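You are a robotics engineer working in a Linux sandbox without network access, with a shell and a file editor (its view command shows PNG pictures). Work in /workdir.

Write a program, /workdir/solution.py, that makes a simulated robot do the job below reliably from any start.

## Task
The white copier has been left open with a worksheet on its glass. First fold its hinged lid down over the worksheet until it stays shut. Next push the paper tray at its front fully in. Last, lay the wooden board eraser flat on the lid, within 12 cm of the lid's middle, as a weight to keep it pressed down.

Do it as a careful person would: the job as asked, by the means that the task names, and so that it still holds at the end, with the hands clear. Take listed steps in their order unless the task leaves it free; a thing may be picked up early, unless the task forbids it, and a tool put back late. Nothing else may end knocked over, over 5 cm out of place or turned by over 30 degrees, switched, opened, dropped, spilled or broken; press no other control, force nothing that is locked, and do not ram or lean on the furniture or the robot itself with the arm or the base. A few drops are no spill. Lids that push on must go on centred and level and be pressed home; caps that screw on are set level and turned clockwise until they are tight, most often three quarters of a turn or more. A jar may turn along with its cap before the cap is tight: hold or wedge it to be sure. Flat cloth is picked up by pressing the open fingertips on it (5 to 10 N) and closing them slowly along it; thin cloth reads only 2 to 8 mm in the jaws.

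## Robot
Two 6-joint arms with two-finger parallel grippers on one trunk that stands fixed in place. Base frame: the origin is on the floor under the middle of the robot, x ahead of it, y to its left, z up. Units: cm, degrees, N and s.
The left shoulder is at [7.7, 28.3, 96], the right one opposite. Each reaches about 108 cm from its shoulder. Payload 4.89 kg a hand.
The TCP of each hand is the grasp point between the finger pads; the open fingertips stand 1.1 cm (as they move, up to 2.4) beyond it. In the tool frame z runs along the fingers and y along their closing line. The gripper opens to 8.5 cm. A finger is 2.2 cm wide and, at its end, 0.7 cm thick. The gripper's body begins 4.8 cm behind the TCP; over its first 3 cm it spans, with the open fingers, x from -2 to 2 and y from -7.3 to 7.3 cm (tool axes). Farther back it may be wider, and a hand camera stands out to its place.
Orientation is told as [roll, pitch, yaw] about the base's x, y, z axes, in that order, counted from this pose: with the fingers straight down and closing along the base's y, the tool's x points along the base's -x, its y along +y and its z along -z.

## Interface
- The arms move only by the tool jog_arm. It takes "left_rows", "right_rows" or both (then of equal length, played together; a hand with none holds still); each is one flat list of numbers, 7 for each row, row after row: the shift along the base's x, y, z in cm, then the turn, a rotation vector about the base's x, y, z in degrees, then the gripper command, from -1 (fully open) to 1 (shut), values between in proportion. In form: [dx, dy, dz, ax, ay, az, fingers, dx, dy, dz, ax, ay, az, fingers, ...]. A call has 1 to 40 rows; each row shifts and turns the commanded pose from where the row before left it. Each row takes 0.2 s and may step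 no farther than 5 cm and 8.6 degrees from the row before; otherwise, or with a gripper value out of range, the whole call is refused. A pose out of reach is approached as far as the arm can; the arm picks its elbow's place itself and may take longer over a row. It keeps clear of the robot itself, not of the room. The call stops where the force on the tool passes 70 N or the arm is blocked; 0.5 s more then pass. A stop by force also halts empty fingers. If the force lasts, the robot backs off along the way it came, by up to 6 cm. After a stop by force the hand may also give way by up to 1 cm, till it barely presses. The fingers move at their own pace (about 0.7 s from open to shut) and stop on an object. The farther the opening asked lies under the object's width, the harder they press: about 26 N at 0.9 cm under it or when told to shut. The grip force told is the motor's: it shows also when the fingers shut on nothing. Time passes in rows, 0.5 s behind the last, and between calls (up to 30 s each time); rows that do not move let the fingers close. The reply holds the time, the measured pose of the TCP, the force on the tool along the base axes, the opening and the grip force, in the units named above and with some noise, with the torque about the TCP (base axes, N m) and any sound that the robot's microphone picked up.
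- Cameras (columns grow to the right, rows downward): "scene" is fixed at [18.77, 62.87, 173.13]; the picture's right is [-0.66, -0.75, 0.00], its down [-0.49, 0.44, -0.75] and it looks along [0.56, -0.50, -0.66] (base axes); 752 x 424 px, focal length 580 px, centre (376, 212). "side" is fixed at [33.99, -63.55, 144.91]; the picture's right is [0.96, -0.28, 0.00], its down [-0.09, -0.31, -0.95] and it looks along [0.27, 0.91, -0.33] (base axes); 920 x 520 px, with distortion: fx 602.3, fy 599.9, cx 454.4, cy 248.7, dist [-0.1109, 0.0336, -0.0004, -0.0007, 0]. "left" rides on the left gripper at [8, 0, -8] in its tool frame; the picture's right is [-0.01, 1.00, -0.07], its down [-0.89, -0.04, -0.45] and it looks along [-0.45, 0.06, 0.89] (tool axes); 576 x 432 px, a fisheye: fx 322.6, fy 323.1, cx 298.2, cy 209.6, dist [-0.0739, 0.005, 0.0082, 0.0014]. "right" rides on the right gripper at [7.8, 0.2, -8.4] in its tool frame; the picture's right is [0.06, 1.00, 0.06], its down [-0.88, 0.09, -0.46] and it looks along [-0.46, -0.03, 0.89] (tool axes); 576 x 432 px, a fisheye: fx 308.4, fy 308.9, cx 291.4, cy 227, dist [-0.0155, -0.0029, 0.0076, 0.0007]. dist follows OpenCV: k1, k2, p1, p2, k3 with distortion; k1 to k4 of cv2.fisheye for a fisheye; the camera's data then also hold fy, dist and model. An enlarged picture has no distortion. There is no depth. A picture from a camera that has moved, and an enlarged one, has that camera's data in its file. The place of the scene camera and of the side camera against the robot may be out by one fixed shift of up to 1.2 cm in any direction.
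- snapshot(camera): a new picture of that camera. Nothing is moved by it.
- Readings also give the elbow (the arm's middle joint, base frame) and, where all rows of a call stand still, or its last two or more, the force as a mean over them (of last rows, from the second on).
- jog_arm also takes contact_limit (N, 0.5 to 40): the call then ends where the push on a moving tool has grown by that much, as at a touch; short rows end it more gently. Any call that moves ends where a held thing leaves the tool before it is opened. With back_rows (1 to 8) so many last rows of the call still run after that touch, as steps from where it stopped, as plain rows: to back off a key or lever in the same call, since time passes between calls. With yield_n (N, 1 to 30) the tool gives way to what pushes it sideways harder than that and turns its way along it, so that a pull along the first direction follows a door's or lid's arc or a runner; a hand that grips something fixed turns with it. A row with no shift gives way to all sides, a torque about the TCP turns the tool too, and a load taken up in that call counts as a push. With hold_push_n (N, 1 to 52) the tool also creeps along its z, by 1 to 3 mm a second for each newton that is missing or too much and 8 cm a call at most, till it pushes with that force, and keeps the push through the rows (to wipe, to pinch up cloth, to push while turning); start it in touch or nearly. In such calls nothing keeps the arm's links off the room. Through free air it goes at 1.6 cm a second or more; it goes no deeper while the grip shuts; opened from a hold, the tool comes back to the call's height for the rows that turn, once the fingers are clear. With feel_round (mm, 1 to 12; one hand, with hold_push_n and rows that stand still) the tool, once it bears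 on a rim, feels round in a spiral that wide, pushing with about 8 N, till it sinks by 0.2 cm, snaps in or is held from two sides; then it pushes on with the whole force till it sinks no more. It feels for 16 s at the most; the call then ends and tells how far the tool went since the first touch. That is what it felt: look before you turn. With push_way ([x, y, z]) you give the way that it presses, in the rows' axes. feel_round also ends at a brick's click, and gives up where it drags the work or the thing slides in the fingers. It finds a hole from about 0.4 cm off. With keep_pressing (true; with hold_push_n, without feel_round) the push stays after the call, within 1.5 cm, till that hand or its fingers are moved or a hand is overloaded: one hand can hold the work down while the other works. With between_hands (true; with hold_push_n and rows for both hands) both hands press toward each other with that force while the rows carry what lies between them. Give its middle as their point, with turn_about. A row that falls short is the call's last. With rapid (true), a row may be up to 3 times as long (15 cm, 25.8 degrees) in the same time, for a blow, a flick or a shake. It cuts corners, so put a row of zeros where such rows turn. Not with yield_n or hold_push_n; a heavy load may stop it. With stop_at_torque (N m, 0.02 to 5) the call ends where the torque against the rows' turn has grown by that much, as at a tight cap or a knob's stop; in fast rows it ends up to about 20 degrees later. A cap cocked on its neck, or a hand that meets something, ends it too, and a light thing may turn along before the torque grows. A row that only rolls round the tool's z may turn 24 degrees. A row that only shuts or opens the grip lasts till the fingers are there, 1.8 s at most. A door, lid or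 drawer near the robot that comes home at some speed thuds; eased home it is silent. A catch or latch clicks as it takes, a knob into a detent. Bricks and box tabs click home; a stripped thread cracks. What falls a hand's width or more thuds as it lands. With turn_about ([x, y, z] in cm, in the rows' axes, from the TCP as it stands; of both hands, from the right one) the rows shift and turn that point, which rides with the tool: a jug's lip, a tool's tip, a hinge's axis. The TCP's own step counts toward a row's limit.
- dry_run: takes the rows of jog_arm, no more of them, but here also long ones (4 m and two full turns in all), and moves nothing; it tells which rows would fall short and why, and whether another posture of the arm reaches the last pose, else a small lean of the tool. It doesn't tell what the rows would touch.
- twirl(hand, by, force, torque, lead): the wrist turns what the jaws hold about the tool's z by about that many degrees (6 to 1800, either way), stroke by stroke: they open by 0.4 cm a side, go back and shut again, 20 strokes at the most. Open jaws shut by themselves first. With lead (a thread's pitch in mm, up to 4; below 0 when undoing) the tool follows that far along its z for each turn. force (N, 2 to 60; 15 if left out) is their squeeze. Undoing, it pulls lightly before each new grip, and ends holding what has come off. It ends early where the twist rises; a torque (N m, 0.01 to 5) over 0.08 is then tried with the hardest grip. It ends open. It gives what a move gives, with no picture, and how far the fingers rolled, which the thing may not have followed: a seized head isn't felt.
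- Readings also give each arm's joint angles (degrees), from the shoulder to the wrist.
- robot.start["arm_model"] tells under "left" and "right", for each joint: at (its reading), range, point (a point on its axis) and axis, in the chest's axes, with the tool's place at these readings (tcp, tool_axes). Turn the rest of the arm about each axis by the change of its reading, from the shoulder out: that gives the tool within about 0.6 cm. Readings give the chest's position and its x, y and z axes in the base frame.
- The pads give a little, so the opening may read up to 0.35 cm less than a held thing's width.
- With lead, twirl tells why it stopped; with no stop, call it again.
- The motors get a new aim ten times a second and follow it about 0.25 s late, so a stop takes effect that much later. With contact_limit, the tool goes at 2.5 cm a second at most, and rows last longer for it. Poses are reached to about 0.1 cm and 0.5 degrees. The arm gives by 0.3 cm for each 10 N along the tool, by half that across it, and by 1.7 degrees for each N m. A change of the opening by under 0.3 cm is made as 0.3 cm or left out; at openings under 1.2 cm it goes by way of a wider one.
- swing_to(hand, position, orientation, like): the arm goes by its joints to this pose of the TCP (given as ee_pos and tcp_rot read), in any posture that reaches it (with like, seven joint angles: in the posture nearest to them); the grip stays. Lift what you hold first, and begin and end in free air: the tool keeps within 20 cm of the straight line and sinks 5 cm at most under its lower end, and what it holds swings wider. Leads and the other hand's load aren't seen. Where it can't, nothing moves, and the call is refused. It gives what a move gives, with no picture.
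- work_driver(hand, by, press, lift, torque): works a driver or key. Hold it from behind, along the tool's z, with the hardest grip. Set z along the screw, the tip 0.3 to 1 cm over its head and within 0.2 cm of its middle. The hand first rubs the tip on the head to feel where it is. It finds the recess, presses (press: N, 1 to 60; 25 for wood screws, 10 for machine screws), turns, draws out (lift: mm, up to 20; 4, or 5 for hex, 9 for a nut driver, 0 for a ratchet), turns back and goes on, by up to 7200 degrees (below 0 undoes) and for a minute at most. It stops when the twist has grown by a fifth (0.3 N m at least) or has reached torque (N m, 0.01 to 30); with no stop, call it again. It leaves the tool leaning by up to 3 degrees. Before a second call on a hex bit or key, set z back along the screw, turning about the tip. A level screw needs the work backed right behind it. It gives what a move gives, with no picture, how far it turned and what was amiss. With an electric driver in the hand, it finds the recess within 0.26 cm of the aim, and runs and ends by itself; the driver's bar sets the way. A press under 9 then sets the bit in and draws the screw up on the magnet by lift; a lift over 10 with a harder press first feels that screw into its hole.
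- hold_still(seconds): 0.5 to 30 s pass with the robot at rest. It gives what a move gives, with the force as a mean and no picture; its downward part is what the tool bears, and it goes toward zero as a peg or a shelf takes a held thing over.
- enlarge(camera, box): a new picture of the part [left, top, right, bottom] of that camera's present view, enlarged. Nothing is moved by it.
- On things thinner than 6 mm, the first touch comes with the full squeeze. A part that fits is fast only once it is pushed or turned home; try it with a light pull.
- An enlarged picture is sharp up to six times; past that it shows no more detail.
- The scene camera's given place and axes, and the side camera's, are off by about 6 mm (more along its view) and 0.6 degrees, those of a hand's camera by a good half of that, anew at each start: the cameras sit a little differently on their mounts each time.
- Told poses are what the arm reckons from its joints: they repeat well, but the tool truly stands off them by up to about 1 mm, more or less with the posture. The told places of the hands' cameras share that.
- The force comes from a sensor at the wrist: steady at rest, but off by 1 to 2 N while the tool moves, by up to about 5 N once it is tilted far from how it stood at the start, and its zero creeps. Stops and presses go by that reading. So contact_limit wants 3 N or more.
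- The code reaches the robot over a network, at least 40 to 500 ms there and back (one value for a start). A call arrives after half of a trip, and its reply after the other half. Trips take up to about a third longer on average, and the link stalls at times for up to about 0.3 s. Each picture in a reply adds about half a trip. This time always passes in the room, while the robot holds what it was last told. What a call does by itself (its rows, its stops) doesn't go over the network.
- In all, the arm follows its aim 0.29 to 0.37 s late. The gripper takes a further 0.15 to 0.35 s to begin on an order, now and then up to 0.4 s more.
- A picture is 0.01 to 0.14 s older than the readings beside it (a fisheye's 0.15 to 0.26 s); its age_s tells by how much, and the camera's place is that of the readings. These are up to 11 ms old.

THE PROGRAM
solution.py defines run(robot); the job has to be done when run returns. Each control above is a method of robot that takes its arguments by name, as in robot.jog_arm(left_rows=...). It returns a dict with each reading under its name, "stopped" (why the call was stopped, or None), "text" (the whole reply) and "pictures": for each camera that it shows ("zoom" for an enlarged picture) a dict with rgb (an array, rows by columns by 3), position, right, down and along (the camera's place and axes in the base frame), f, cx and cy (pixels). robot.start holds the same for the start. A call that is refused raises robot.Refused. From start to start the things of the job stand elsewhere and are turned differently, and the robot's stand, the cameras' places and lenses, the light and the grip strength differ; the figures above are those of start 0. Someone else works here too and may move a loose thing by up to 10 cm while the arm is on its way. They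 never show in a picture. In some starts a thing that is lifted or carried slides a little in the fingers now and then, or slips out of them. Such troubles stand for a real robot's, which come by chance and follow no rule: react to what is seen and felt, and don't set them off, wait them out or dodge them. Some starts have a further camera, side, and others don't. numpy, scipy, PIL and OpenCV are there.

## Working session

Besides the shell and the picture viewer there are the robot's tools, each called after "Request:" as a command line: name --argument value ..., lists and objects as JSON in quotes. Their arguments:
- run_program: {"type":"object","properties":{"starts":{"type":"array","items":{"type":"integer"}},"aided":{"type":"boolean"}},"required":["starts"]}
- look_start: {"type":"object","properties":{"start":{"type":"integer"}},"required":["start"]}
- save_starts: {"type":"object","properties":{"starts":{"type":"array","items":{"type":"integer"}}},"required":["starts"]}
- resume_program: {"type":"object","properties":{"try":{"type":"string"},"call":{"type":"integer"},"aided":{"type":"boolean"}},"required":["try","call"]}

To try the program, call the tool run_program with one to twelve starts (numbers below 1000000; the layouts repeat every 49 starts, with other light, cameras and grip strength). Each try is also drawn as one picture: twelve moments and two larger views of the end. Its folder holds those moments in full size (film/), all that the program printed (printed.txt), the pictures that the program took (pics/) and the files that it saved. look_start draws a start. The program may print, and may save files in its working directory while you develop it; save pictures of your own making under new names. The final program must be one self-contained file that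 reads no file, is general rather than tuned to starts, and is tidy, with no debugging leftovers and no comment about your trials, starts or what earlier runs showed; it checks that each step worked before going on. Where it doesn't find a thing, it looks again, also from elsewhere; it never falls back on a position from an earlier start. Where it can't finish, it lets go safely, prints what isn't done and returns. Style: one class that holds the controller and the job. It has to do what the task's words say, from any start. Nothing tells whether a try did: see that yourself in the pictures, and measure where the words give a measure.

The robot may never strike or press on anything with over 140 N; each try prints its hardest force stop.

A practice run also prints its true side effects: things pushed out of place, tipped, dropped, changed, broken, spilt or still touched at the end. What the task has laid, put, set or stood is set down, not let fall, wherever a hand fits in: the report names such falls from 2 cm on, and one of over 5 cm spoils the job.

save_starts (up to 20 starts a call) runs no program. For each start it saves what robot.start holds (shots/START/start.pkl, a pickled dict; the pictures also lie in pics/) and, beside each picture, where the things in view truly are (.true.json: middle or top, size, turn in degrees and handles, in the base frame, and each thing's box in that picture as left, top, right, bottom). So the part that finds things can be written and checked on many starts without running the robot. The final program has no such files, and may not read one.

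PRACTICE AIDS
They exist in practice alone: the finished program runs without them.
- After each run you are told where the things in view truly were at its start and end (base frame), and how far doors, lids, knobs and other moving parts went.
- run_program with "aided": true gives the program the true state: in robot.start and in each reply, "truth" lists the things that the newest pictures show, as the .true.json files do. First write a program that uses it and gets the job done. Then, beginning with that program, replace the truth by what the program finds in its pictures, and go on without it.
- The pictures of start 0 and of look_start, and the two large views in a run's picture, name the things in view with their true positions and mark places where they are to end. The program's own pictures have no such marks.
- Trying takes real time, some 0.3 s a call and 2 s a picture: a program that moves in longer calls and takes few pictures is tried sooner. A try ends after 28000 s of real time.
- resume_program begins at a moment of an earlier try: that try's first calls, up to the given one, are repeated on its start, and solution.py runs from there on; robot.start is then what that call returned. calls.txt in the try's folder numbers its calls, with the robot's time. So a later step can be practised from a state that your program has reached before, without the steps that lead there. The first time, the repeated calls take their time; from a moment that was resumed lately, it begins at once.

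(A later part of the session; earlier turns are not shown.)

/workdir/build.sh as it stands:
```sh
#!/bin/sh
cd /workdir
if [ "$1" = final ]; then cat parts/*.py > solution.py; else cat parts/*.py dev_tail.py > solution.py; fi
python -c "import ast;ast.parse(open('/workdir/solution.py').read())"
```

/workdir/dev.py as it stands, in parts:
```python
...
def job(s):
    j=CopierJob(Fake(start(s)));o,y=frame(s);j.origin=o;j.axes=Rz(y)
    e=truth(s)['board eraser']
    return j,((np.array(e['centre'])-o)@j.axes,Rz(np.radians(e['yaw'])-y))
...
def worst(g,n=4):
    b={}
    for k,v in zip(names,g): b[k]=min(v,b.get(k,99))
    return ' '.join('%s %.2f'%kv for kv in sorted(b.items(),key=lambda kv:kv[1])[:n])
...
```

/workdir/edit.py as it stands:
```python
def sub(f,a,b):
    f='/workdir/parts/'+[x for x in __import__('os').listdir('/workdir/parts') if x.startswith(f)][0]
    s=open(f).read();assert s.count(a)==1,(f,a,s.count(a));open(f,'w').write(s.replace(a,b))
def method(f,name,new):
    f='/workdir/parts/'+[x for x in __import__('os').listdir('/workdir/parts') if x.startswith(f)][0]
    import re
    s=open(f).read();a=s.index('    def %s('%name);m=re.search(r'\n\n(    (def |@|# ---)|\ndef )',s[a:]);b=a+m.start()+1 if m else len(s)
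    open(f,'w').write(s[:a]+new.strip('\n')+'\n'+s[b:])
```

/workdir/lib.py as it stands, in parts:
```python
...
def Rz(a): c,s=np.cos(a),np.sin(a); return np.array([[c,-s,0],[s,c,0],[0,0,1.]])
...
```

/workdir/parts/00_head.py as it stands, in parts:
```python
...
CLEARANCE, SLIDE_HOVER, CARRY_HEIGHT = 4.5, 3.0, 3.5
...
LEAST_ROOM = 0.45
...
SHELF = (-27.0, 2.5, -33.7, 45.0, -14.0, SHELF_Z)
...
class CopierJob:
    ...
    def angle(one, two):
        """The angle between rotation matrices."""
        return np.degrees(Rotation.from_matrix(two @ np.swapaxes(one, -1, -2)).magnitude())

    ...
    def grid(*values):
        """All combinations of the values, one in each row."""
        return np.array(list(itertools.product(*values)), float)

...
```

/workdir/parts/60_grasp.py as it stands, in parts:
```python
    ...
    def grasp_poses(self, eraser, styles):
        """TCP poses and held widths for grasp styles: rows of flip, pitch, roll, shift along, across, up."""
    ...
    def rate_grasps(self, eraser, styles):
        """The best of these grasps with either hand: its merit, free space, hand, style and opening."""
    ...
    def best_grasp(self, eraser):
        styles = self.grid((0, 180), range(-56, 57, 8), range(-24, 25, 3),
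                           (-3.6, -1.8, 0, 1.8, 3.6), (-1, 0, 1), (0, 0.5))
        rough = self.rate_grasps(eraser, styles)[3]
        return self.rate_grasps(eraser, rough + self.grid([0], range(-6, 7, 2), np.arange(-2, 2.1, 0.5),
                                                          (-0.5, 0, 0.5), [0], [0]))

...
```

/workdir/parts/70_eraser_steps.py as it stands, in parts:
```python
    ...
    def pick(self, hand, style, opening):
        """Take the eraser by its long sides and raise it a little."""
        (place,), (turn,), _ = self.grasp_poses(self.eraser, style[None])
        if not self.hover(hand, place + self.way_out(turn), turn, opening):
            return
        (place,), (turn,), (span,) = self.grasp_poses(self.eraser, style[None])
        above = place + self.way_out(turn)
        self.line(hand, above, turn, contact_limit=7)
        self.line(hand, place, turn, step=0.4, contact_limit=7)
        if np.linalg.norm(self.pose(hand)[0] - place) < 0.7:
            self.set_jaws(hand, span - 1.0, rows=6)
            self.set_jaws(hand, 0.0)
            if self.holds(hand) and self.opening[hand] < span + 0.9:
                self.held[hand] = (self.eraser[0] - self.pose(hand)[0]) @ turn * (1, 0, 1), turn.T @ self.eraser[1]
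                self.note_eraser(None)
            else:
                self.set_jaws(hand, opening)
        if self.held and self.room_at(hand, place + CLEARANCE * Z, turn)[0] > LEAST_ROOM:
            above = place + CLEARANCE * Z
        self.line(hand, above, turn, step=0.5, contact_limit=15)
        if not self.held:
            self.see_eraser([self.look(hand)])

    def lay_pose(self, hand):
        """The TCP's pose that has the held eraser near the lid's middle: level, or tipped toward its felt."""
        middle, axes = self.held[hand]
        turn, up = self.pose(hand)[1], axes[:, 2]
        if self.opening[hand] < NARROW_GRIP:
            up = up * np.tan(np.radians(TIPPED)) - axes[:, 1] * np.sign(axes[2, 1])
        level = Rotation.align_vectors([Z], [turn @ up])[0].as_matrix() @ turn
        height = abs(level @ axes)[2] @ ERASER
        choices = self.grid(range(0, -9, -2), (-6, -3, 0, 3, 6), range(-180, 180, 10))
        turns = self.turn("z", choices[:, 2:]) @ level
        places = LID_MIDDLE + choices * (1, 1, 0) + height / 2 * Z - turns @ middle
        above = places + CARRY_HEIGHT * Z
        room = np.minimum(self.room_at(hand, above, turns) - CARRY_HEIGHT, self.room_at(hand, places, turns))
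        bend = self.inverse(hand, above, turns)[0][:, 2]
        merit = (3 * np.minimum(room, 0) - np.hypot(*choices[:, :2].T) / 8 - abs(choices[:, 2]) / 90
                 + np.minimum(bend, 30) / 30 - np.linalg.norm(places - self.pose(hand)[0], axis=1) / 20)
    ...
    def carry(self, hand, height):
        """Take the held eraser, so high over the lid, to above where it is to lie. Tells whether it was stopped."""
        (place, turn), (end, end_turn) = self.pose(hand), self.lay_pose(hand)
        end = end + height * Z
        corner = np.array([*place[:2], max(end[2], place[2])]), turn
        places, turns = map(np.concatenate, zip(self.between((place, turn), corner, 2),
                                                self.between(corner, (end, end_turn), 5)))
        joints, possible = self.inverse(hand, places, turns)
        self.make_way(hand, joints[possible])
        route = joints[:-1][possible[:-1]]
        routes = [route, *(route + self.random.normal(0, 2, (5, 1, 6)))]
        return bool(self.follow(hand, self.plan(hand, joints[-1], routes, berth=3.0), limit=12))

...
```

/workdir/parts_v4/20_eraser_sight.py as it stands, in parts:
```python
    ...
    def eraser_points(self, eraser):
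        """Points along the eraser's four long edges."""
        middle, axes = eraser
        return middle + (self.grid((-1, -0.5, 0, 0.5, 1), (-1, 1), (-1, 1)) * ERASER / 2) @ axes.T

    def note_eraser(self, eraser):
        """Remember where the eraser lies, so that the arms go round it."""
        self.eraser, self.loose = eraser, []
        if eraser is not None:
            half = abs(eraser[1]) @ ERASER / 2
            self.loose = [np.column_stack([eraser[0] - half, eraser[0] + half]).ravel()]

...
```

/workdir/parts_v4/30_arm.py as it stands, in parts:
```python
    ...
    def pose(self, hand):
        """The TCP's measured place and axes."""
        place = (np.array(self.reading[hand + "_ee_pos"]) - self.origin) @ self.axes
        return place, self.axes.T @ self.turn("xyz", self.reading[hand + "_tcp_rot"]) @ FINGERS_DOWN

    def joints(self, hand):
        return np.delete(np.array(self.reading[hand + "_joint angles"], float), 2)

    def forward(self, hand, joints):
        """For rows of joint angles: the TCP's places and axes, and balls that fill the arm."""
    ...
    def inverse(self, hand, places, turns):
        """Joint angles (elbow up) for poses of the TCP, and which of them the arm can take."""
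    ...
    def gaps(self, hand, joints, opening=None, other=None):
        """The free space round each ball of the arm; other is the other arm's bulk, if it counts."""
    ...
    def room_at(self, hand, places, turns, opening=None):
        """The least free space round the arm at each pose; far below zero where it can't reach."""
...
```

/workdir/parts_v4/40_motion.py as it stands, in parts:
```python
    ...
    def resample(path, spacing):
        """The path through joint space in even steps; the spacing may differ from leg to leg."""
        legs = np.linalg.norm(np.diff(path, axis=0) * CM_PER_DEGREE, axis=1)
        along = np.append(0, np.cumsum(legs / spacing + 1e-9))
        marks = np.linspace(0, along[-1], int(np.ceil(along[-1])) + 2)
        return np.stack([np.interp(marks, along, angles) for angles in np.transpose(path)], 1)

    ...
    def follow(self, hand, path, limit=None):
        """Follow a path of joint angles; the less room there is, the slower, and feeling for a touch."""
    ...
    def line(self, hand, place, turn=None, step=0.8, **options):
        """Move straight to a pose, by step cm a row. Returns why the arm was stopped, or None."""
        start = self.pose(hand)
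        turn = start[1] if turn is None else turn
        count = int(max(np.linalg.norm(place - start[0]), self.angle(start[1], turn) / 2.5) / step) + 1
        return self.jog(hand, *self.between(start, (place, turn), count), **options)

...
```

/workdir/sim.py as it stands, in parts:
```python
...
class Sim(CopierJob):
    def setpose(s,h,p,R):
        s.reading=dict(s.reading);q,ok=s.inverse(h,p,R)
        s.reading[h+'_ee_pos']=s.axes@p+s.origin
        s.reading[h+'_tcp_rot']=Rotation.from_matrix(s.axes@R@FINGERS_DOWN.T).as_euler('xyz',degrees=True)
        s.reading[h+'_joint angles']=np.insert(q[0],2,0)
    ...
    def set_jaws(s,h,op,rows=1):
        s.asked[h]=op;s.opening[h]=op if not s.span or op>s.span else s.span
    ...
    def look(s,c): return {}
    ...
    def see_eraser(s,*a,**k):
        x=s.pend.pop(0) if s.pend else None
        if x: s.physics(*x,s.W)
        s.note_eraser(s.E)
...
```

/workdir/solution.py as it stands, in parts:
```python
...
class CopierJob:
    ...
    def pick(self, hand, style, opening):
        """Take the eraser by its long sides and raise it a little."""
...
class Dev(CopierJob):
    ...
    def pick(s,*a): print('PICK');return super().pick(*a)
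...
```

```bash
cd /workdir && export OMP_NUM_THREADS=1 && cat > t.py <<'EOF'
from edit import *
sub('70','''        """Take the eraser by its long sides and raise it a little."""''','''        """Take the eraser by its long sides."""''')
sub('70','''                self.note_eraser(None)
            else:
                self.set_jaws(hand, opening)
        if self.held and self.room_at(hand, place + CLEARANCE * Z, turn)[0] > LEAST_ROOM:
            above = place + CLEARANCE * Z
        self.line(hand, above, turn, step=0.5, contact_limit=15)
        if not self.held:
            self.see_eraser([self.look(hand)])
''','''                self.note_eraser(None)
                return
            self.set_jaws(hand, opening)
        self.line(hand, above, turn, step=0.5, contact_limit=15)
        self.see_eraser([self.look(hand)])

    def way_up(self, hand):
        """Postures that raise the held eraser past the lid's edge, as far in over the shelf as there is room for."""
        (place, level), path = self.pose(hand), [self.joints(hand)]
        turn, corners = level, self.eraser_points(self.held[hand])
        steps = self.grid((-0.5, 0, 0.6, 1.5), (-0.4, 0, 0.4), (-6, 0, 6), (-4, 0, 4), (-2, 0, 2))
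        for bottom in np.arange(place[2] + (corners @ turn[2]).min(), 1.5, 0.6)[1:]:
            turns = self.turn("zyx", steps[:, 2:]) @ turn
            places = np.column_stack([place[:2] + steps[:, :2], bottom - (turns[:, 2] @ corners.T).min(1)])
            inside = (places + np.minimum(turns[..., 2], turns @ self.held[hand][0]))[:, :2] - SHELF[0:4:2]
            room = self.room_at(hand, places, turns)
            cost = (8 * np.maximum(1.6 - room, 0) ** 2 + (np.maximum(6 - inside, 0) ** 2).sum(1) / 5
                    + (self.angle(turns, level) / 30) ** 2 + (places[:, 2] - place[2]) / 4)
            if room[cost.argmin()] < min(LEAST_ROOM, self.gaps(hand, path[0]).min()):
                break
            place, turn = places[cost.argmin()], turns[cost.argmin()]
            path.extend(self.inverse(hand, place, turn)[0])
        return np.array(path)
''')
EOF
python t.py && cat > g14.py <<'EOF'
from dev import *
import re
from multiprocessing import Pool
def one(l):
    s=int(l.split('/')[0]);x,y,a=map(float,re.findall(r'\((\S+) (\S+) (\S+)\) m',l)[-1])
    j,_=job(s);j.lid_angle=0;E=(np.array([x,y,-10.5]),Rz(np.radians(a)));m,r,h,st,op=j.best_grasp(E)
    (p,),(R,),(sp,)=j.grasp_poses(E,st[None]);j.opening[h]=sp;j.held[h]=((E[0]-p)@R*(1,0,1),R.T@E[1])
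    from sim import Sim;Sim.setpose(j,h,p,R);t=time.process_time()
    path=j.way_up(h);t=time.process_time()-t;P,T=j.forward(h,path)[:2];mid=P+T@j.held[h][0]
    ins=(np.minimum(P+1.2*T[...,2],mid)[:,:2]-(-27,-33.7)).min(1);g=j.gaps(h,j.resample(path,.3) if len(path)>1 else path)
    tilt=np.degrees(np.arccos(np.clip((T@j.held[h][1])[:,2,2],-1,1)))
    return '%s %s r%.1f n%d in %s gap %s ang %.0f tilt %.0f\n'%(l.split()[0],h[0],r,len(path),ins[[k for k in (0,2,4,8,12,20) if k<len(ins)]].round(1),worst(g.min(0),1),j.angle(T,R).max(),tilt.max())
with Pool(2) as p:
    for o in p.imap(one,[l for l in open('v/sim.txt') if '/0 ' in l]): print(o,end='',flush=True)
EOF
timeout 560 python g14.py | sed 's/  */ /g'
```

```text
0/0 l r2.3 n23 in [4.1 4.5 5. 4.9 5.3 5.3] gap cpl 1.58 ang 12 tilt 4
1/0 r r2.2 n23 in [3.6 4.4 4.4 4.4 4.4 4.7] gap cpl 1.49 ang 19 tilt 8
2/0 r r1.4 n23 in [4.6 4.6 5. 5. 5.8 6.2] gap cpl 1.44 ang 7 tilt 4
3/0 l r1.9 n23 in [4.7 5.5 5.5 5.9 6.3 6.3] gap cpl 1.56 ang 6 tilt 2
4/0 r r1.8 n23 in [2.8 3.2 3.7 4.1 4.5 4.4] gap cpl 1.40 ang 15 tilt 9
5/0 r r1.4 n23 in [-1. 1.1 2.4 2.6 3.4 6.1] gap cpl 1.10 ang 11 tilt 11
6/0 l r2.2 n23 in [4.1 4.9 5.8 5.7 6.1 6. ] gap cpl 1.53 ang 6 tilt 6
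7/0 r r2.1 n23 in [2.9 3.3 3.3 3.3 3.3 3.6] gap cap 1.50 ang 19 tilt 8
8/0 r r1.0 n23 in [2.9 2.4 2.8 2.8 2.8 3.5] gap blk 1.00 ang 14 tilt 13
9/0 l r1.8 n23 in [2.5 3.4 4.3 5.2 5.1 6. ] gap cpl 1.46 ang 15 tilt 10
10/0 r r1.1 n23 in [-1.1 1.2 2.4 2.4 2. 5.4] gap cpl 1.08 ang 27 tilt 27
11/0 r r1.0 n23 in [2.8 5.5 5.5 6. 5.9 6.3] gap cpl 1.54 ang 6 tilt 4
12/0 l r1.0 n23 in [5.2 5.2 5.2 5.7 5.6 6.4] gap cpl 1.09 ang 6 tilt 2
13/0 r r1.1 n23 in [2.3 2.3 2.7 3.5 3.4 3.8] gap blk 1.11 ang 15 tilt 9
14/0 r r1.5 n23 in [5.4 5.4 5.4 5.4 5.8 6.2] gap cap 1.54 ang 6 tilt 0
15/0 r r1.7 n23 in [3.3 3.7 4.5 4.5 5.4 5.6] gap cpl 1.45 ang 13 tilt 8
16/0 r r1.1 n23 in [1.6 1.6 1.6 2. 3.7 5.7] gap bump 1.08 ang 8 tilt 8
17/0 r r1.1 n23 in [2.1 1.7 1.6 3.3 4.2 5.7] gap cam 1.07 ang 17 tilt 12
18/0 r r1.4 n23 in [2.6 3.5 3.5 4.3 5.2 5.7] gap cap 1.43 ang 18 tilt 4
19/0 r r1.9 n23 in [3.1 4. 4.8 5.2 5.6 6.2] gap cpl 1.46 ang 9 tilt 7
20/0 r r1.2 n23 in [-1.5 0.6 0.7 1.7 1.8 3.1] gap bump 1.21 ang 23 tilt 23
21/0 r r2.0 n23 in [2.4 3.2 3.6 3.6 3.6 3.5] gap blk 1.45 ang 8 tilt 6
22/0 r r0.7 n23 in [3.8 2.9 2.9 4.2 5.1 6.1] gap cap 0.71 ang 9 tilt 9
23/0 r r1.2 n23 in [-1.1 1.1 2.4 2.8 3.2 6.5] gap cpl 1.07 ang 20 tilt 20
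24/0 l r2.2 n24 in [0.9 4. 4.2 4.2 4.4 5.2] gap cpl 1.44 ang 14 tilt 12
25/0 r r2.2 n23 in [1.4 2.2 2.6 3.8 3.8 3.8] gap cpl 1.54 ang 36 tilt 5
26/0 r r1.1 n23 in [5.2 4.8 4.8 5.2 5.6 6. ] gap cap 1.17 ang 8 tilt 5
27/0 r r1.6 n23 in [3.2 3.6 3.6 4. 4. 3.9] gap cpl 1.49 ang 4 tilt 4
28/0 l r2.1 n23 in [2. 2.8 3.6 4.5 4.8 5.6] gap cpl 1.48 ang 12 tilt 6
29/0 r r1.5 n23 in [3.6 4. 4. 4.5 4.8 5.5] gap cpl 1.47 ang 13 tilt 5
30/0 r r1.0 n23 in [-0.7 1.5 2.1 2.3 2.7 6.1] gap bump 1.03 ang 24 tilt 24
31/0 r r1.6 n23 in [3.8 4.2 4.6 5. 5.4 6.2] gap cpl 1.50 ang 7 tilt 6
32/0 r r1.1 n23 in [-1.2 0.5 1.8 1.2 2.4 5.8] gap cpl 1.10 ang 27 tilt 27
33/0 r r1.5 n23 in [3.3 3.3 3.7 5. 5.4 6.1] gap cpl 1.39 ang 6 tilt 6
34/0 r r1.2 n23 in [4. 4. 4.4 4.4 5.2 6.1] gap cap 1.20 ang 19 tilt 7
35/0 l r1.3 n23 in [6. 6. 6. 6. 6. 6.2] gap w3a 1.85 ang 6 tilt 0
```

```bash
cd /workdir && export OMP_NUM_THREADS=1 && cat > g15.py <<'EOF'
from dev import *
from multiprocessing import Pool
def one(s):
    j,e=job(s);j.lid_angle=0;o='== %d yaw %.0f\n'%(s,(np.degrees(np.arctan2(e[1][1,0],e[1][0,0]))+90)%180-90)
    G=j.grid((0, 180), range(-56, 57, 8), range(-22, 23, 2), (-3.6,-1.8, 0,1.8, 3.6), [0], [0,.5])
    for a in (None,-45,-30,30,45):
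        A=e[1] if a is None else Rz(np.radians(a));o+=' %s:'%a
        for x in (-23,-20,-15):
            for y in (-28.6,-29.8,-31):
                E=(np.array([x,y,-10.5]),A);st=G[x+G[:,3]*A[0,0]>-24.9];g=j.rate_grasps(E,st);o+=' %.1f'%g[0]
            o+=' /'
        o+='\n'
    return o
with Pool(2) as p:
    for o in p.imap(one,[5,10,20,23,30,32]): print(o,end='',flush=True)
EOF
timeout 560 python g15.py; grep -E "^(ERASER|HELD)|left the tool" runs/025_start64/printed.txt runs/025_start58/printed.txt | sed 's/  */ /g;s/.*printed.txt://' | cut -c1-90
```

```text
== 5 yaw -2
 None: -0.7 -0.0 0.4 / -1.0 -0.3 0.4 / -1.1 -0.3 0.3 /
 -45: 1.0 1.2 1.3 / 1.0 1.1 1.2 / 1.0 1.1 1.2 /
 -30: 0.5 0.9 1.1 / 0.3 0.8 1.1 / 0.3 0.8 1.1 /
 30: 0.1 0.6 1.0 / 0.3 0.8 1.0 / 0.3 0.8 1.0 /
 45: 1.0 1.1 1.2 / 1.0 1.1 1.2 / 1.0 1.1 1.2 /
== 10 yaw -3
 None: -1.3 -0.4 0.2 / -1.3 -0.5 0.1 / -1.4 -0.5 -0.0 /
 -45: 0.8 1.1 1.2 / 0.8 1.0 1.2 / 0.8 1.0 1.1 /
 -30: 0.1 0.8 1.0 / 0.1 0.7 1.0 / -0.0 0.7 1.0 /
 30: -0.3 0.6 1.0 / -0.1 0.7 1.0 / -0.1 0.7 0.9 /
 45: 0.8 1.0 1.1 / 0.8 1.0 1.1 / 0.8 1.0 1.1 /
== 20 yaw -14
 None: -1.5 -0.5 -0.2 / -1.5 -0.5 -0.3 / -1.5 -0.7 -0.3 /
 -45: 0.6 0.9 1.1 / 0.6 0.8 1.0 / 0.6 0.8 1.0 /
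 -30: -0.3 0.4 0.9 / -0.3 0.4 0.9 / -0.3 0.3 0.9 /
 30: -0.9 0.0 0.7 / -0.4 0.2 0.8 / -0.4 0.0 0.7 /
 45: 0.4 0.7 1.0 / 0.6 0.8 1.0 / 0.6 0.8 0.9 /
== 23 yaw 5
 None: -0.8 -0.2 0.5 / -1.0 -0.3 0.3 / -1.1 -0.4 0.2 /
 -45: 1.0 1.1 1.2 / 1.0 1.1 1.2 / 0.9 1.1 1.2 /
 -30: 0.3 0.8 1.1 / 0.3 0.8 1.1 / 0.2 0.8 1.0 /
 30: -0.1 0.6 1.0 / 0.3 0.8 1.0 / 0.3 0.8 1.0 /
 45: 0.9 1.1 1.2 / 0.9 1.1 1.2 / 0.9 1.1 1.2 /
== 30 yaw 9
 None: -0.9 -0.4 0.3 / -1.0 -0.3 0.3 / -1.1 -0.5 0.1 /
 -45: 0.9 1.1 1.2 / 0.9 1.1 1.2 / 0.9 1.1 1.2 /
 -30: 0.3 0.8 1.0 / 0.1 0.8 1.0 / 0.1 0.8 1.0 /
 30: -0.3 0.6 1.0 / 0.3 0.7 1.0 / 0.1 0.7 1.0 /
 45: 0.8 1.0 1.2 / 0.8 1.0 1.2 / 0.8 1.0 1.1 /
== 32 yaw 6
 None: -1.4 -0.9 -0.5 / -1.6 -0.9 -0.5 / -1.7 -1.2 -0.8 /
 -45: 0.4 0.9 1.1 / 0.3 0.8 1.1 / 0.3 0.8 1.0 /
 -30: -0.3 0.5 0.9 / -0.3 0.4 0.9 / -0.5 0.4 0.9 /
 30: -0.9 0.0 0.6 / -0.4 0.1 0.4 / -0.9 -0.2 -0.0 /
 45: 0.4 0.7 1.0 / 0.6 0.7 0.9 / 0.4 0.5 0.6 /
ERASER [-22.36 -27.76 -10.51] -27 tilt 0 
ERASER [-22.62 -28.04 -10.53] -32 tilt 0 
ERASER [-22.64 -28.01 -10.55] -32 tilt 0 
HELD [2.78 0. 0.85] [2.78 0. 0.85] [-23.24 -29.03 -6.16] -32 tilt 0 
 119.3 r 27 [-20.75 -30.13 -1.38] F [-0.3 -0.4 -0.4] op 1.36 gap 2.20 12 stopped in row 4 
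ERASER [-22.15 -28.57 -10.51] -38 tilt 0 
ERASER [-21.41 -28.47 -10.52] -38 tilt 0 
ERASER [-21.46 -28.45 -10.53] -38 tilt 0 
HELD [-1.09 -0. 1.36] [-1.14 -0.22 1.57] [-21.61 -28.67 -6.37] -38 tilt 1 
HELD [-1.14 -0.22 1.57] [-1.14 -0.22 1.57] [-18.36 -4.07 5.28] -39 tilt 0 
ERASER [-18.39 -4.06 1.68] -39 tilt 0 
ERASER [-11.16 -31.67 -10.49] 1 tilt 0 
ERASER [-11.29 -31.61 -10.49] 1 tilt 0 
ERASER [-21.21 -32.17 -10.49] 0 tilt 0 
ERASER [-21.13 -32.2 -10.48] 0 tilt 0 
 159.3 l 9 [-23.55 -31.54 -5.65] F [-1.5 0.5 0.3] op 1.15 gap 2.27 15 stopped in row 7 (le
ERASER None 
ERASER [-21.25 -32.71 -10.49] -3 tilt 0 
ERASER [-21.28 -32.52 -10.49] -3 tilt 0 
HELD [-1.07 0. 2.81] [-1.07 0. 2.81] [-21.25 -31.92 -6.3 ] -3 tilt 0 
HELD [-1.07 0. 2.81] [-1.07 0. 2.81] [-14.4 -4.04 5.13] -3 tilt 0 
ERASER [-14.39 -3.89 1.7 ] -3 tilt 0 
```

```bash
cd /workdir && export OMP_NUM_THREADS=1 && cat > t.py <<'EOF'
from edit import *
sub('70','''        (place, turn), (end, end_turn) = self.pose(hand), self.lay_pose(hand)
        end = end + height * Z
''','''        way_up = self.way_up(hand)
        if len(way_up) > 1 and self.follow(hand, way_up, limit=12):
            return True
        (place, turn), (end, end_turn) = self.pose(hand), self.lay_pose(hand)
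        end = end + height * Z
''')
EOF
python t.py; cat > g15.py <<'EOF'
from dev import *
from multiprocessing import Pool
def one(s):
    j,e=job(s);j.lid_angle=0;o='%d:'%s
    for x in (-21,-17,-12):
        for y in (-31,-32):
            E=(np.array([x,y,-10.5]),e[1]);g=j.best_grasp(E);o+=' %.1f/%.1f%s'%(*g[:2],str(g[3][1:5].round().astype(int).tolist()).replace(' ',''))
    return o+'\n'
with Pool(2) as p:
    for o in p.imap(one,[5,10,20,23,30,32]): print(o,end='',flush=True)
EOF
python g15.py; ./build.sh
```

```text
5: 0.5/0.7[-4,-12,1,0] 0.7/0.9[2,-14,0,0] 0.4/0.7[0,-12,1,0] 0.6/0.8[2,-14,0,0] 0.3/0.6[-2,-12,0,0] 0.4/0.8[0,-15,1,0]
10: 0.2/0.5[8,12,0,0] 0.3/0.7[12,14,0,0] 0.1/0.5[8,12,1,0] 0.2/0.6[8,15,0,0] -0.1/0.4[12,12,1,0] 0.1/0.6[12,15,0,0]
20: -0.1/0.4[18,12,-1,0] 0.1/0.5[18,14,-1,0] -0.2/0.3[16,12,-1,0] 0.0/0.5[22,14,-1,0] -0.2/0.3[14,12,0,0] -0.0/0.5[26,14,-2,0]
23: 0.4/0.7[2,-12,-2,0] 0.6/0.9[6,-14,-1,0] 0.3/0.6[2,-12,0,0] 0.5/0.8[2,-15,-2,0] 0.2/0.6[6,-12,0,0] 0.4/0.7[2,-15,0,0]
30: 0.3/0.7[8,-12,-2,0] 0.5/0.8[6,-15,-2,0] 0.3/0.6[8,-12,-1,0] 0.5/0.8[6,-15,-1,0] 0.1/0.6[8,-12,-2,0] 0.4/0.7[8,-15,-1,0]
32: -0.5/0.2[-2,-14,-2,0] -0.3/0.4[-2,-18,-2,0] -0.6/0.2[4,-14,-3,0] -0.4/0.4[-2,-18,-2,0] -0.7/0.1[-8,-16,-2,0] -0.6/0.2[-8,-18,-1,0]
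```

Request:
run_program --starts '[118]' --aided true

```text
start 118: the program ran to its end; ended at 239 s after 97 calls; force stops 0; side effects: none; picture: runs/037_start118/film.png
truly, at the start (base frame, cm): copier lid middle [95.4, -16.5, 102.4], turned to 53.9 degrees (shut 0.0, open 80.0); copier paper tray middle [76.9, -12.4, 80.1], slid to 8.38 (shut 0.0, open 22.0); board eraser middle [87.9, -40.1, 80.8], turned 167.0 degrees
truly, at the end (base frame, cm): copier lid middle [90.2, -16.5, 90.4], turned to -0.0 degrees (shut 0.0, open 80.0); copier paper tray middle [85.2, -12.3, 80.1], slid to 0.0 (shut 0.0, open 22.0); board eraser middle [90.4, -16.3, 93.0], turned -165.0 degrees
truly, parts that move: copier lid turns from 0 (shut) to 80 (open) degrees: 53.9 at the start, -0 to 53.9 on the way, -0 at the end; copier paper tray slides from 0 (shut) to 220 (open) mm: 83.8 at the start, -0 to 83.8 on the way, 0 at the end; copier power key slides from 0 (shut) to 3 (open) mm: -0 at the start, -0 to -0 on the way, -0 at the end; copier copy key slides from 0 (shut) to 3 (open) mm: -0 at the start, -0 to -0 on the way, -0 at the end
```

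```bash
cd /workdir && awk '/^PICK/{p=1} p' runs/037_start118/printed.txt | grep -v -E "plan |view" | sed 's/  */ /g;s/ tilt 0//g' | cut -c1-150 | head -60
```

```text
PICK
 149.5 r 4 [-20.98 -31.72 -4. ] F [ 0.4 -0.8 -0.3] op 7.01 gap 1.64 
 153.1 r 12 [-19.51 -31.14 -2.92] F [ 0.6 -0.8 0. ] op 7.01 gap 2.53 15
 160.5 r 32 [-16.79 -30.61 4.22] F [ 0.7 -1.2 0.4] op 7.01 gap 3.64 
 167.9 r 32 [-26.37 -30.79 -1.88] F [ 1. -2. 1.5] op 7.01 gap 2.81 
 172.9 r 20 [-26.07 -29.34 -0.02] F [ 1. -1.8 0.4] op 7.01 gap 2.57 15
 176.3 r 12 [-27.39 -28.25 -2.21] F [ 1. -1.4 1.5] op 7.01 gap 2.69 
 183.0 r 28 [-28.89 -28.85 -4.52] F [ 1.1 -1.6 1.1] op 7.01 gap 0.96 15
ERASER [-23.4 -31.17 -10.5 ] -8 TRUE [-23.43 -31.15 -10.42] -9 0
 184.5 r 1 [-28.97 -28.91 -4.53] F [ 1.1 -1.2 1.1] op 7.01 gap 1.08 7
 187.8 r 12 [-29.02 -29.93 -8.82] F [ 0.8 -1.3 1.5] op 7.01 gap 0.97 7
 191.0 r 9 [-29.06 -29.93 -8.75] F [ 1.1 -1.8 4.5] op 5.09 gap 0.98 
 192.7 r 4 [-29.06 -29.92 -8.75] F [ 0.8 -1.5 4.5] op 5.09 gap 0.98 
LAY
HELD [ 1.94 -0. 5.73] [ 1.94 -0.1 5.73] [-23.39 -31.09 -10.52] -8 TRUE [-23.43 -31.05 -10.42] -9 0
 199.5 r 26 [-25.2 -31.2 -1.96] F [ 1.2 -1.5 0.1] op 4.96 gap 1.39 12
 206.2 r 26 [-21.51 -27.51 4.47] F [ 0.5 -1.3 0.6] op 4.8 gap 2.47 12
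 217.1 r 18 [-20.1 -4.99 6.92] F [ 0.8 -1.3 1.1] op 4.72 gap 3.47 12
HELD [ 1.94 -0.1 5.73] [ 1.81 -0.25 5.66] [-14.57 -3.86 5.05] 15 TRUE [-14.5 -3.96 4.98] 14 10
 218.6 r 2 [-19.93 -5.18 5.99] F [ 0.8 -1.3 0.7] op 4.72 gap 2.30 8
 222.8 r 25 [-19.92 -5.16 4.09] F [ 1.1 -0.7 3.6] op 4.72 gap 0.61 7 stopped in row 17 (right hand): the force on the tool changed by as mu
 225.1 r 12 [-19.94 -5.16 4.08] F [ 1.2 -0.8 3. ] op 4.72 gap 0.54 15 stopped in row 8 (right hand): the force on the tool changed by as muc
 228.7 r 9 [-19.97 -5.17 4.01] F [ 0.6 -1.7 1.9] op 6.72 gap 1.05 
 231.3 r 6 [-20.24 -4.06 8.36] F [ 0.6 -0.9 1.2] op 6.72 gap 5.45 15
ERASER [-14.31 -4.04 1.69] 15 TRUE [-14.3 -3.96 1.78] 14 0
WITHDRAW
 238.7 r 28 [-64.94 -12.87 38.62] F [-0.2 0.1 0.2] op 6.72 gap 6.98 
END t 238.7
 
```

```bash
cd /workdir && cat mkresume.py; ./build.sh; python mkresume.py 036_start118 22; grep -n -i snapshot runs/036_start118/calls.txt | sed -n '17,22p' | cut -c1-100
```

```text
# usage: mkresume.py run view_index  -> appends a resume driver to solution.py
import sys,pickle,base64,zlib
import numpy as np
st,log=pickle.load(open(f'runs/{sys.argv[1]}/log.pkl','rb'));state=dict(log[int(sys.argv[2])][2]);state.pop('reading')
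st=dict(st,pictures={k:dict(v,rgb=0) for k,v in st['pictures'].items()})
blob=base64.b64encode(zlib.compress(pickle.dumps((st,state)))).decode()
open('solution.py','a').write(f'''
def run(robot):
    import base64,zlib
    st,state=pickle.loads(zlib.decompress(base64.b64decode("{blob}")))
    spy=Spy(robot);spy.start=st;j=Dev(spy);spy.job=j;j.log=[];j.__dict__.update(state);j.reading=robot.hold_still(seconds=0.5)
    j.surveyed={{'right'}};j.known_seats=np.concatenate(list(j.camera_error.values())),0.3
    try: print(j.attempt(j.lay_eraser,3),j.attempt(j.withdraw,3))
    except Exception: print('CRASH',traceback.format_exc()[-1200:])
    print('END t',j.reading['t']);print(' '*3000);pickle.dump((st,j.log),open('log.pkl','wb'))
''')
66:66 139.8 s snapshot
70:70 151.2 s snapshot
80:80 177.4 s snapshot
86:86 189.4 s snapshot
93:93 202.2 s snapshot
98:98 215.9 s snapshot
```

```bash
cd /workdir && cat >> solution.py <<'EOF'
_le=Dev.lay_eraser
def le(s):
    if not s.log: s.pick('right',np.array([180,62,1,4.1,1,0.]),8.5)
    return _le(s)
Dev.lay_eraser=le
EOF
```

```text
(no output)
```

Request:
resume_program --try "036_start118" --call 80 --aided true

```text
start 118: the program ran to its end; ended at 284 s after 41 calls; force stops 0; side effects: none; picture: runs/038_start118/film.png
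truly, at the start (base frame, cm): copier lid middle [95.4, -16.5, 102.4], turned to 53.9 degrees (shut 0.0, open 80.0); copier paper tray middle [76.9, -12.4, 80.1], slid to 8.38 (shut 0.0, open 22.0); board eraser middle [87.9, -40.1, 80.8], turned 167.0 degrees
truly, at the end (base frame, cm): copier lid middle [90.2, -16.5, 90.4], turned to -0.0 degrees (shut 0.0, open 80.0); copier paper tray middle [85.2, -12.3, 80.1], slid to 0.0 (shut 0.0, open 22.0); board eraser middle [90.1, -16.3, 93.0], turned 160.0 degrees
truly, parts that move: copier lid turns from 0 (shut) to 80 (open) degrees: 53.9 at the start, -0 to 53.9 on the way, -0 at the end; copier paper tray slides from 0 (shut) to 220 (open) mm: 83.8 at the start, -0 to 83.8 on the way, 0 at the end; copier power key slides from 0 (shut) to 3 (open) mm: -0 at the start, -0 to -0 on the way, -0 at the end; copier copy key slides from 0 (shut) to 3 (open) mm: -0 at the start, -0 to -0 on the way, -0 at the end
```

```bash
cd /workdir && awk '/^PICK/{p=1} p' runs/038_*/printed.txt | grep -v -E "plan |view" | sed 's/  */ /g;s/ tilt 0//g' | cut -c1-150 | head -32
```

```text
PICK
 180.3 r 3 [-29.52 -28.95 -5.05] F [ 0.7 -1.7 0.9] op 8.51 gap 1.33 15
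ERASER [-23.43 -29.7 -10.5 ] -16 TRUE [-23.5 -29.65 -10.42] -15 0
 181.8 r 1 [-29.44 -28.9 -4.97] F [ 0.6 -1.3 1.4] op 8.51 gap 1.26 7
 185.0 r 12 [-29.45 -29. -9.58] F [ 0.8 -1.8 2. ] op 8.51 gap 1.19 7
 188.6 r 9 [-29.42 -29.08 -9.56] F [ 0.8 -1.5 2.1] op 4.72 gap 1.19 
 190.3 r 4 [-29.43 -29.07 -9.56] F [ 0.3 -1.4 2. ] op 4.72 gap 1.19 
LAY
HELD [-1.97 0. 5.68] [-1.99 0. 5.8 ] [-23.6 -30.69 -10.53] -15 TRUE [-23.4 -30.25 -10.42] -11 0
 196.6 r 36 [-27.34 -29.43 -4.49] F [ 1.4 -1.8 1.1] op 1.89 gap 1.25 12 stopped in row 26 (right hand): the held thing left the tool; the comm
SURVEY right [-16. -23.5 -8.8]
 201.0 r 9 [-27.95 -28.09 3.29] F [ 0.8 -2. 0.5] op 0.0 gap 2.54 15
 208.9 r 34 [-21.88 -18.23 13.58] F [ 0.4 -0.7 0.7] op 0.0 gap 6.40 
COPIER share 0.57 [104.58 -12.18 91.21] 0.70 ('err', array([ 0.08, -0.08, -0.09])) 0.0s
ERASER [-21.24 -31.7 -10.5 ] -19 TRUE [-21.27 -31.66 -10.41] -20 0
GRASP merit 0.49 room 0.78 right [180. 28. 11. -1.8 0. 0. ] 6.5 0.2s
PICK
 216.7 r 4 [-21.82 -18.25 13.57] F [ 0.8 -0.6 0.4] op 6.48 gap 6.39 
 224.1 r 31 [-20.04 -27.12 5.79] F [ 0.8 -1.4 1. ] op 6.48 gap 3.15 
 229.7 r 14 [-20.12 -30.88 -4.28] F [ 0.1 -1.1 1.1] op 6.48 gap 0.64 15
ERASER [-21.16 -31.73 -10.51] -19 TRUE [-21.27 -31.66 -10.41] -20 0
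 231.2 r 1 [-20.08 -30.93 -4.39] F [-0.4 -0.5 1. ] op 6.48 gap 0.80 7
 234.4 r 12 [-20.26 -31.77 -8.69] F [ 0.4 -1.2 1.1] op 6.48 gap 0.73 7
 237.9 r 9 [-20.26 -31.74 -8.64] F [ 1.3 -0.8 1.8] op 4.96 gap 0.80 
 239.5 r 4 [-20.27 -31.75 -8.64] F [ 0.7 -0.9 1.5] op 4.96 gap 0.80 
LAY
HELD [1.63 0. 1.27] [1.61 0.07 1.28] [-21.15 -31.74 -10.5 ] -19 TRUE [-21.27 -31.66 -10.41] -19 1
 246.6 r 28 [-21.1 -30.49 -3.21] F [ 0.5 -1.3 0.3] op 4.83 gap 1.54 12
 253.8 r 28 [-19.83 -27.32 4.69] F [ 0.2 -0.6 -0.4] op 4.83 gap 2.17 12
 265.4 r 21 [-13.57 -3.95 7. ] F [ 0.2 -0.9 0.3] op 4.83 gap 3.42 12
HELD [1.61 0.07 1.28] [1.63 0.1 1.36] [-14.43 -3.93 5.06] -20 tilt 1 TRUE [-14.53 -3.84 5.19] -21 4
 266.9 r 2 [-13.5 -4.1 6.24] F [ 0.2 -0.9 0.5] op 4.83 gap 2.58 8
```

```bash
cd /workdir && ls && ls parts && wc -l parts/* && cat build.sh && ./build.sh final && wc -l solution.py
```

```text
aided_tail.py
base.py
brief.sh
build.sh
dev.py
dev_tail.py
edit.py
fitpush.py
g1.py
g10.py
g11.py
g12.py
g13.py
g14.py
g15.py
g2.py
g3.py
g4.py
g5.py
g6.py
g7.py
g8.py
g9.py
kin.py
lib.py
lint.py
mkresume.py
mont.py
odd.py
p1.py
p10.py
p11.py
p12.py
p13.py
p14.py
p15.py
p16.py
p2.py
p3.py
p4.py
p5.py
p6.py
p7.py
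p8.py
p9.py
parts
parts_nudge
parts_v2
parts_v3
parts_v4
pics
probe2.py
probe3.py
probe4.py
probe5.py
probe6.py
probe7.py
probe_tail.py
runs
shots
sim.py
slipsum.py
solution.py
start0
summ.py
t.py
v
00_head.py
10_camera.py
15_copier_sight.py
20_eraser_sight.py
30_arm.py
40_motion.py
45_view.py
50_copier_steps.py
60_grasp.py
70_eraser_steps.py
80_job.py
  131 parts/00_head.py
  111 parts/10_camera.py
  142 parts/15_copier_sight.py
  129 parts/20_eraser_sight.py
  129 parts/30_arm.py
  208 parts/40_motion.py
   69 parts/45_view.py
   67 parts/50_copier_steps.py
  172 parts/60_grasp.py
  205 parts/70_eraser_steps.py
   42 parts/80_job.py
 1405 total
#!/bin/sh
cd /workdir
if [ "$1" = final ]; then cat parts/*.py > solution.py; else cat parts/*.py dev_tail.py > solution.py; fi
python -c "import ast;ast.parse(open('/workdir/solution.py').read())"
1405 solution.py
```

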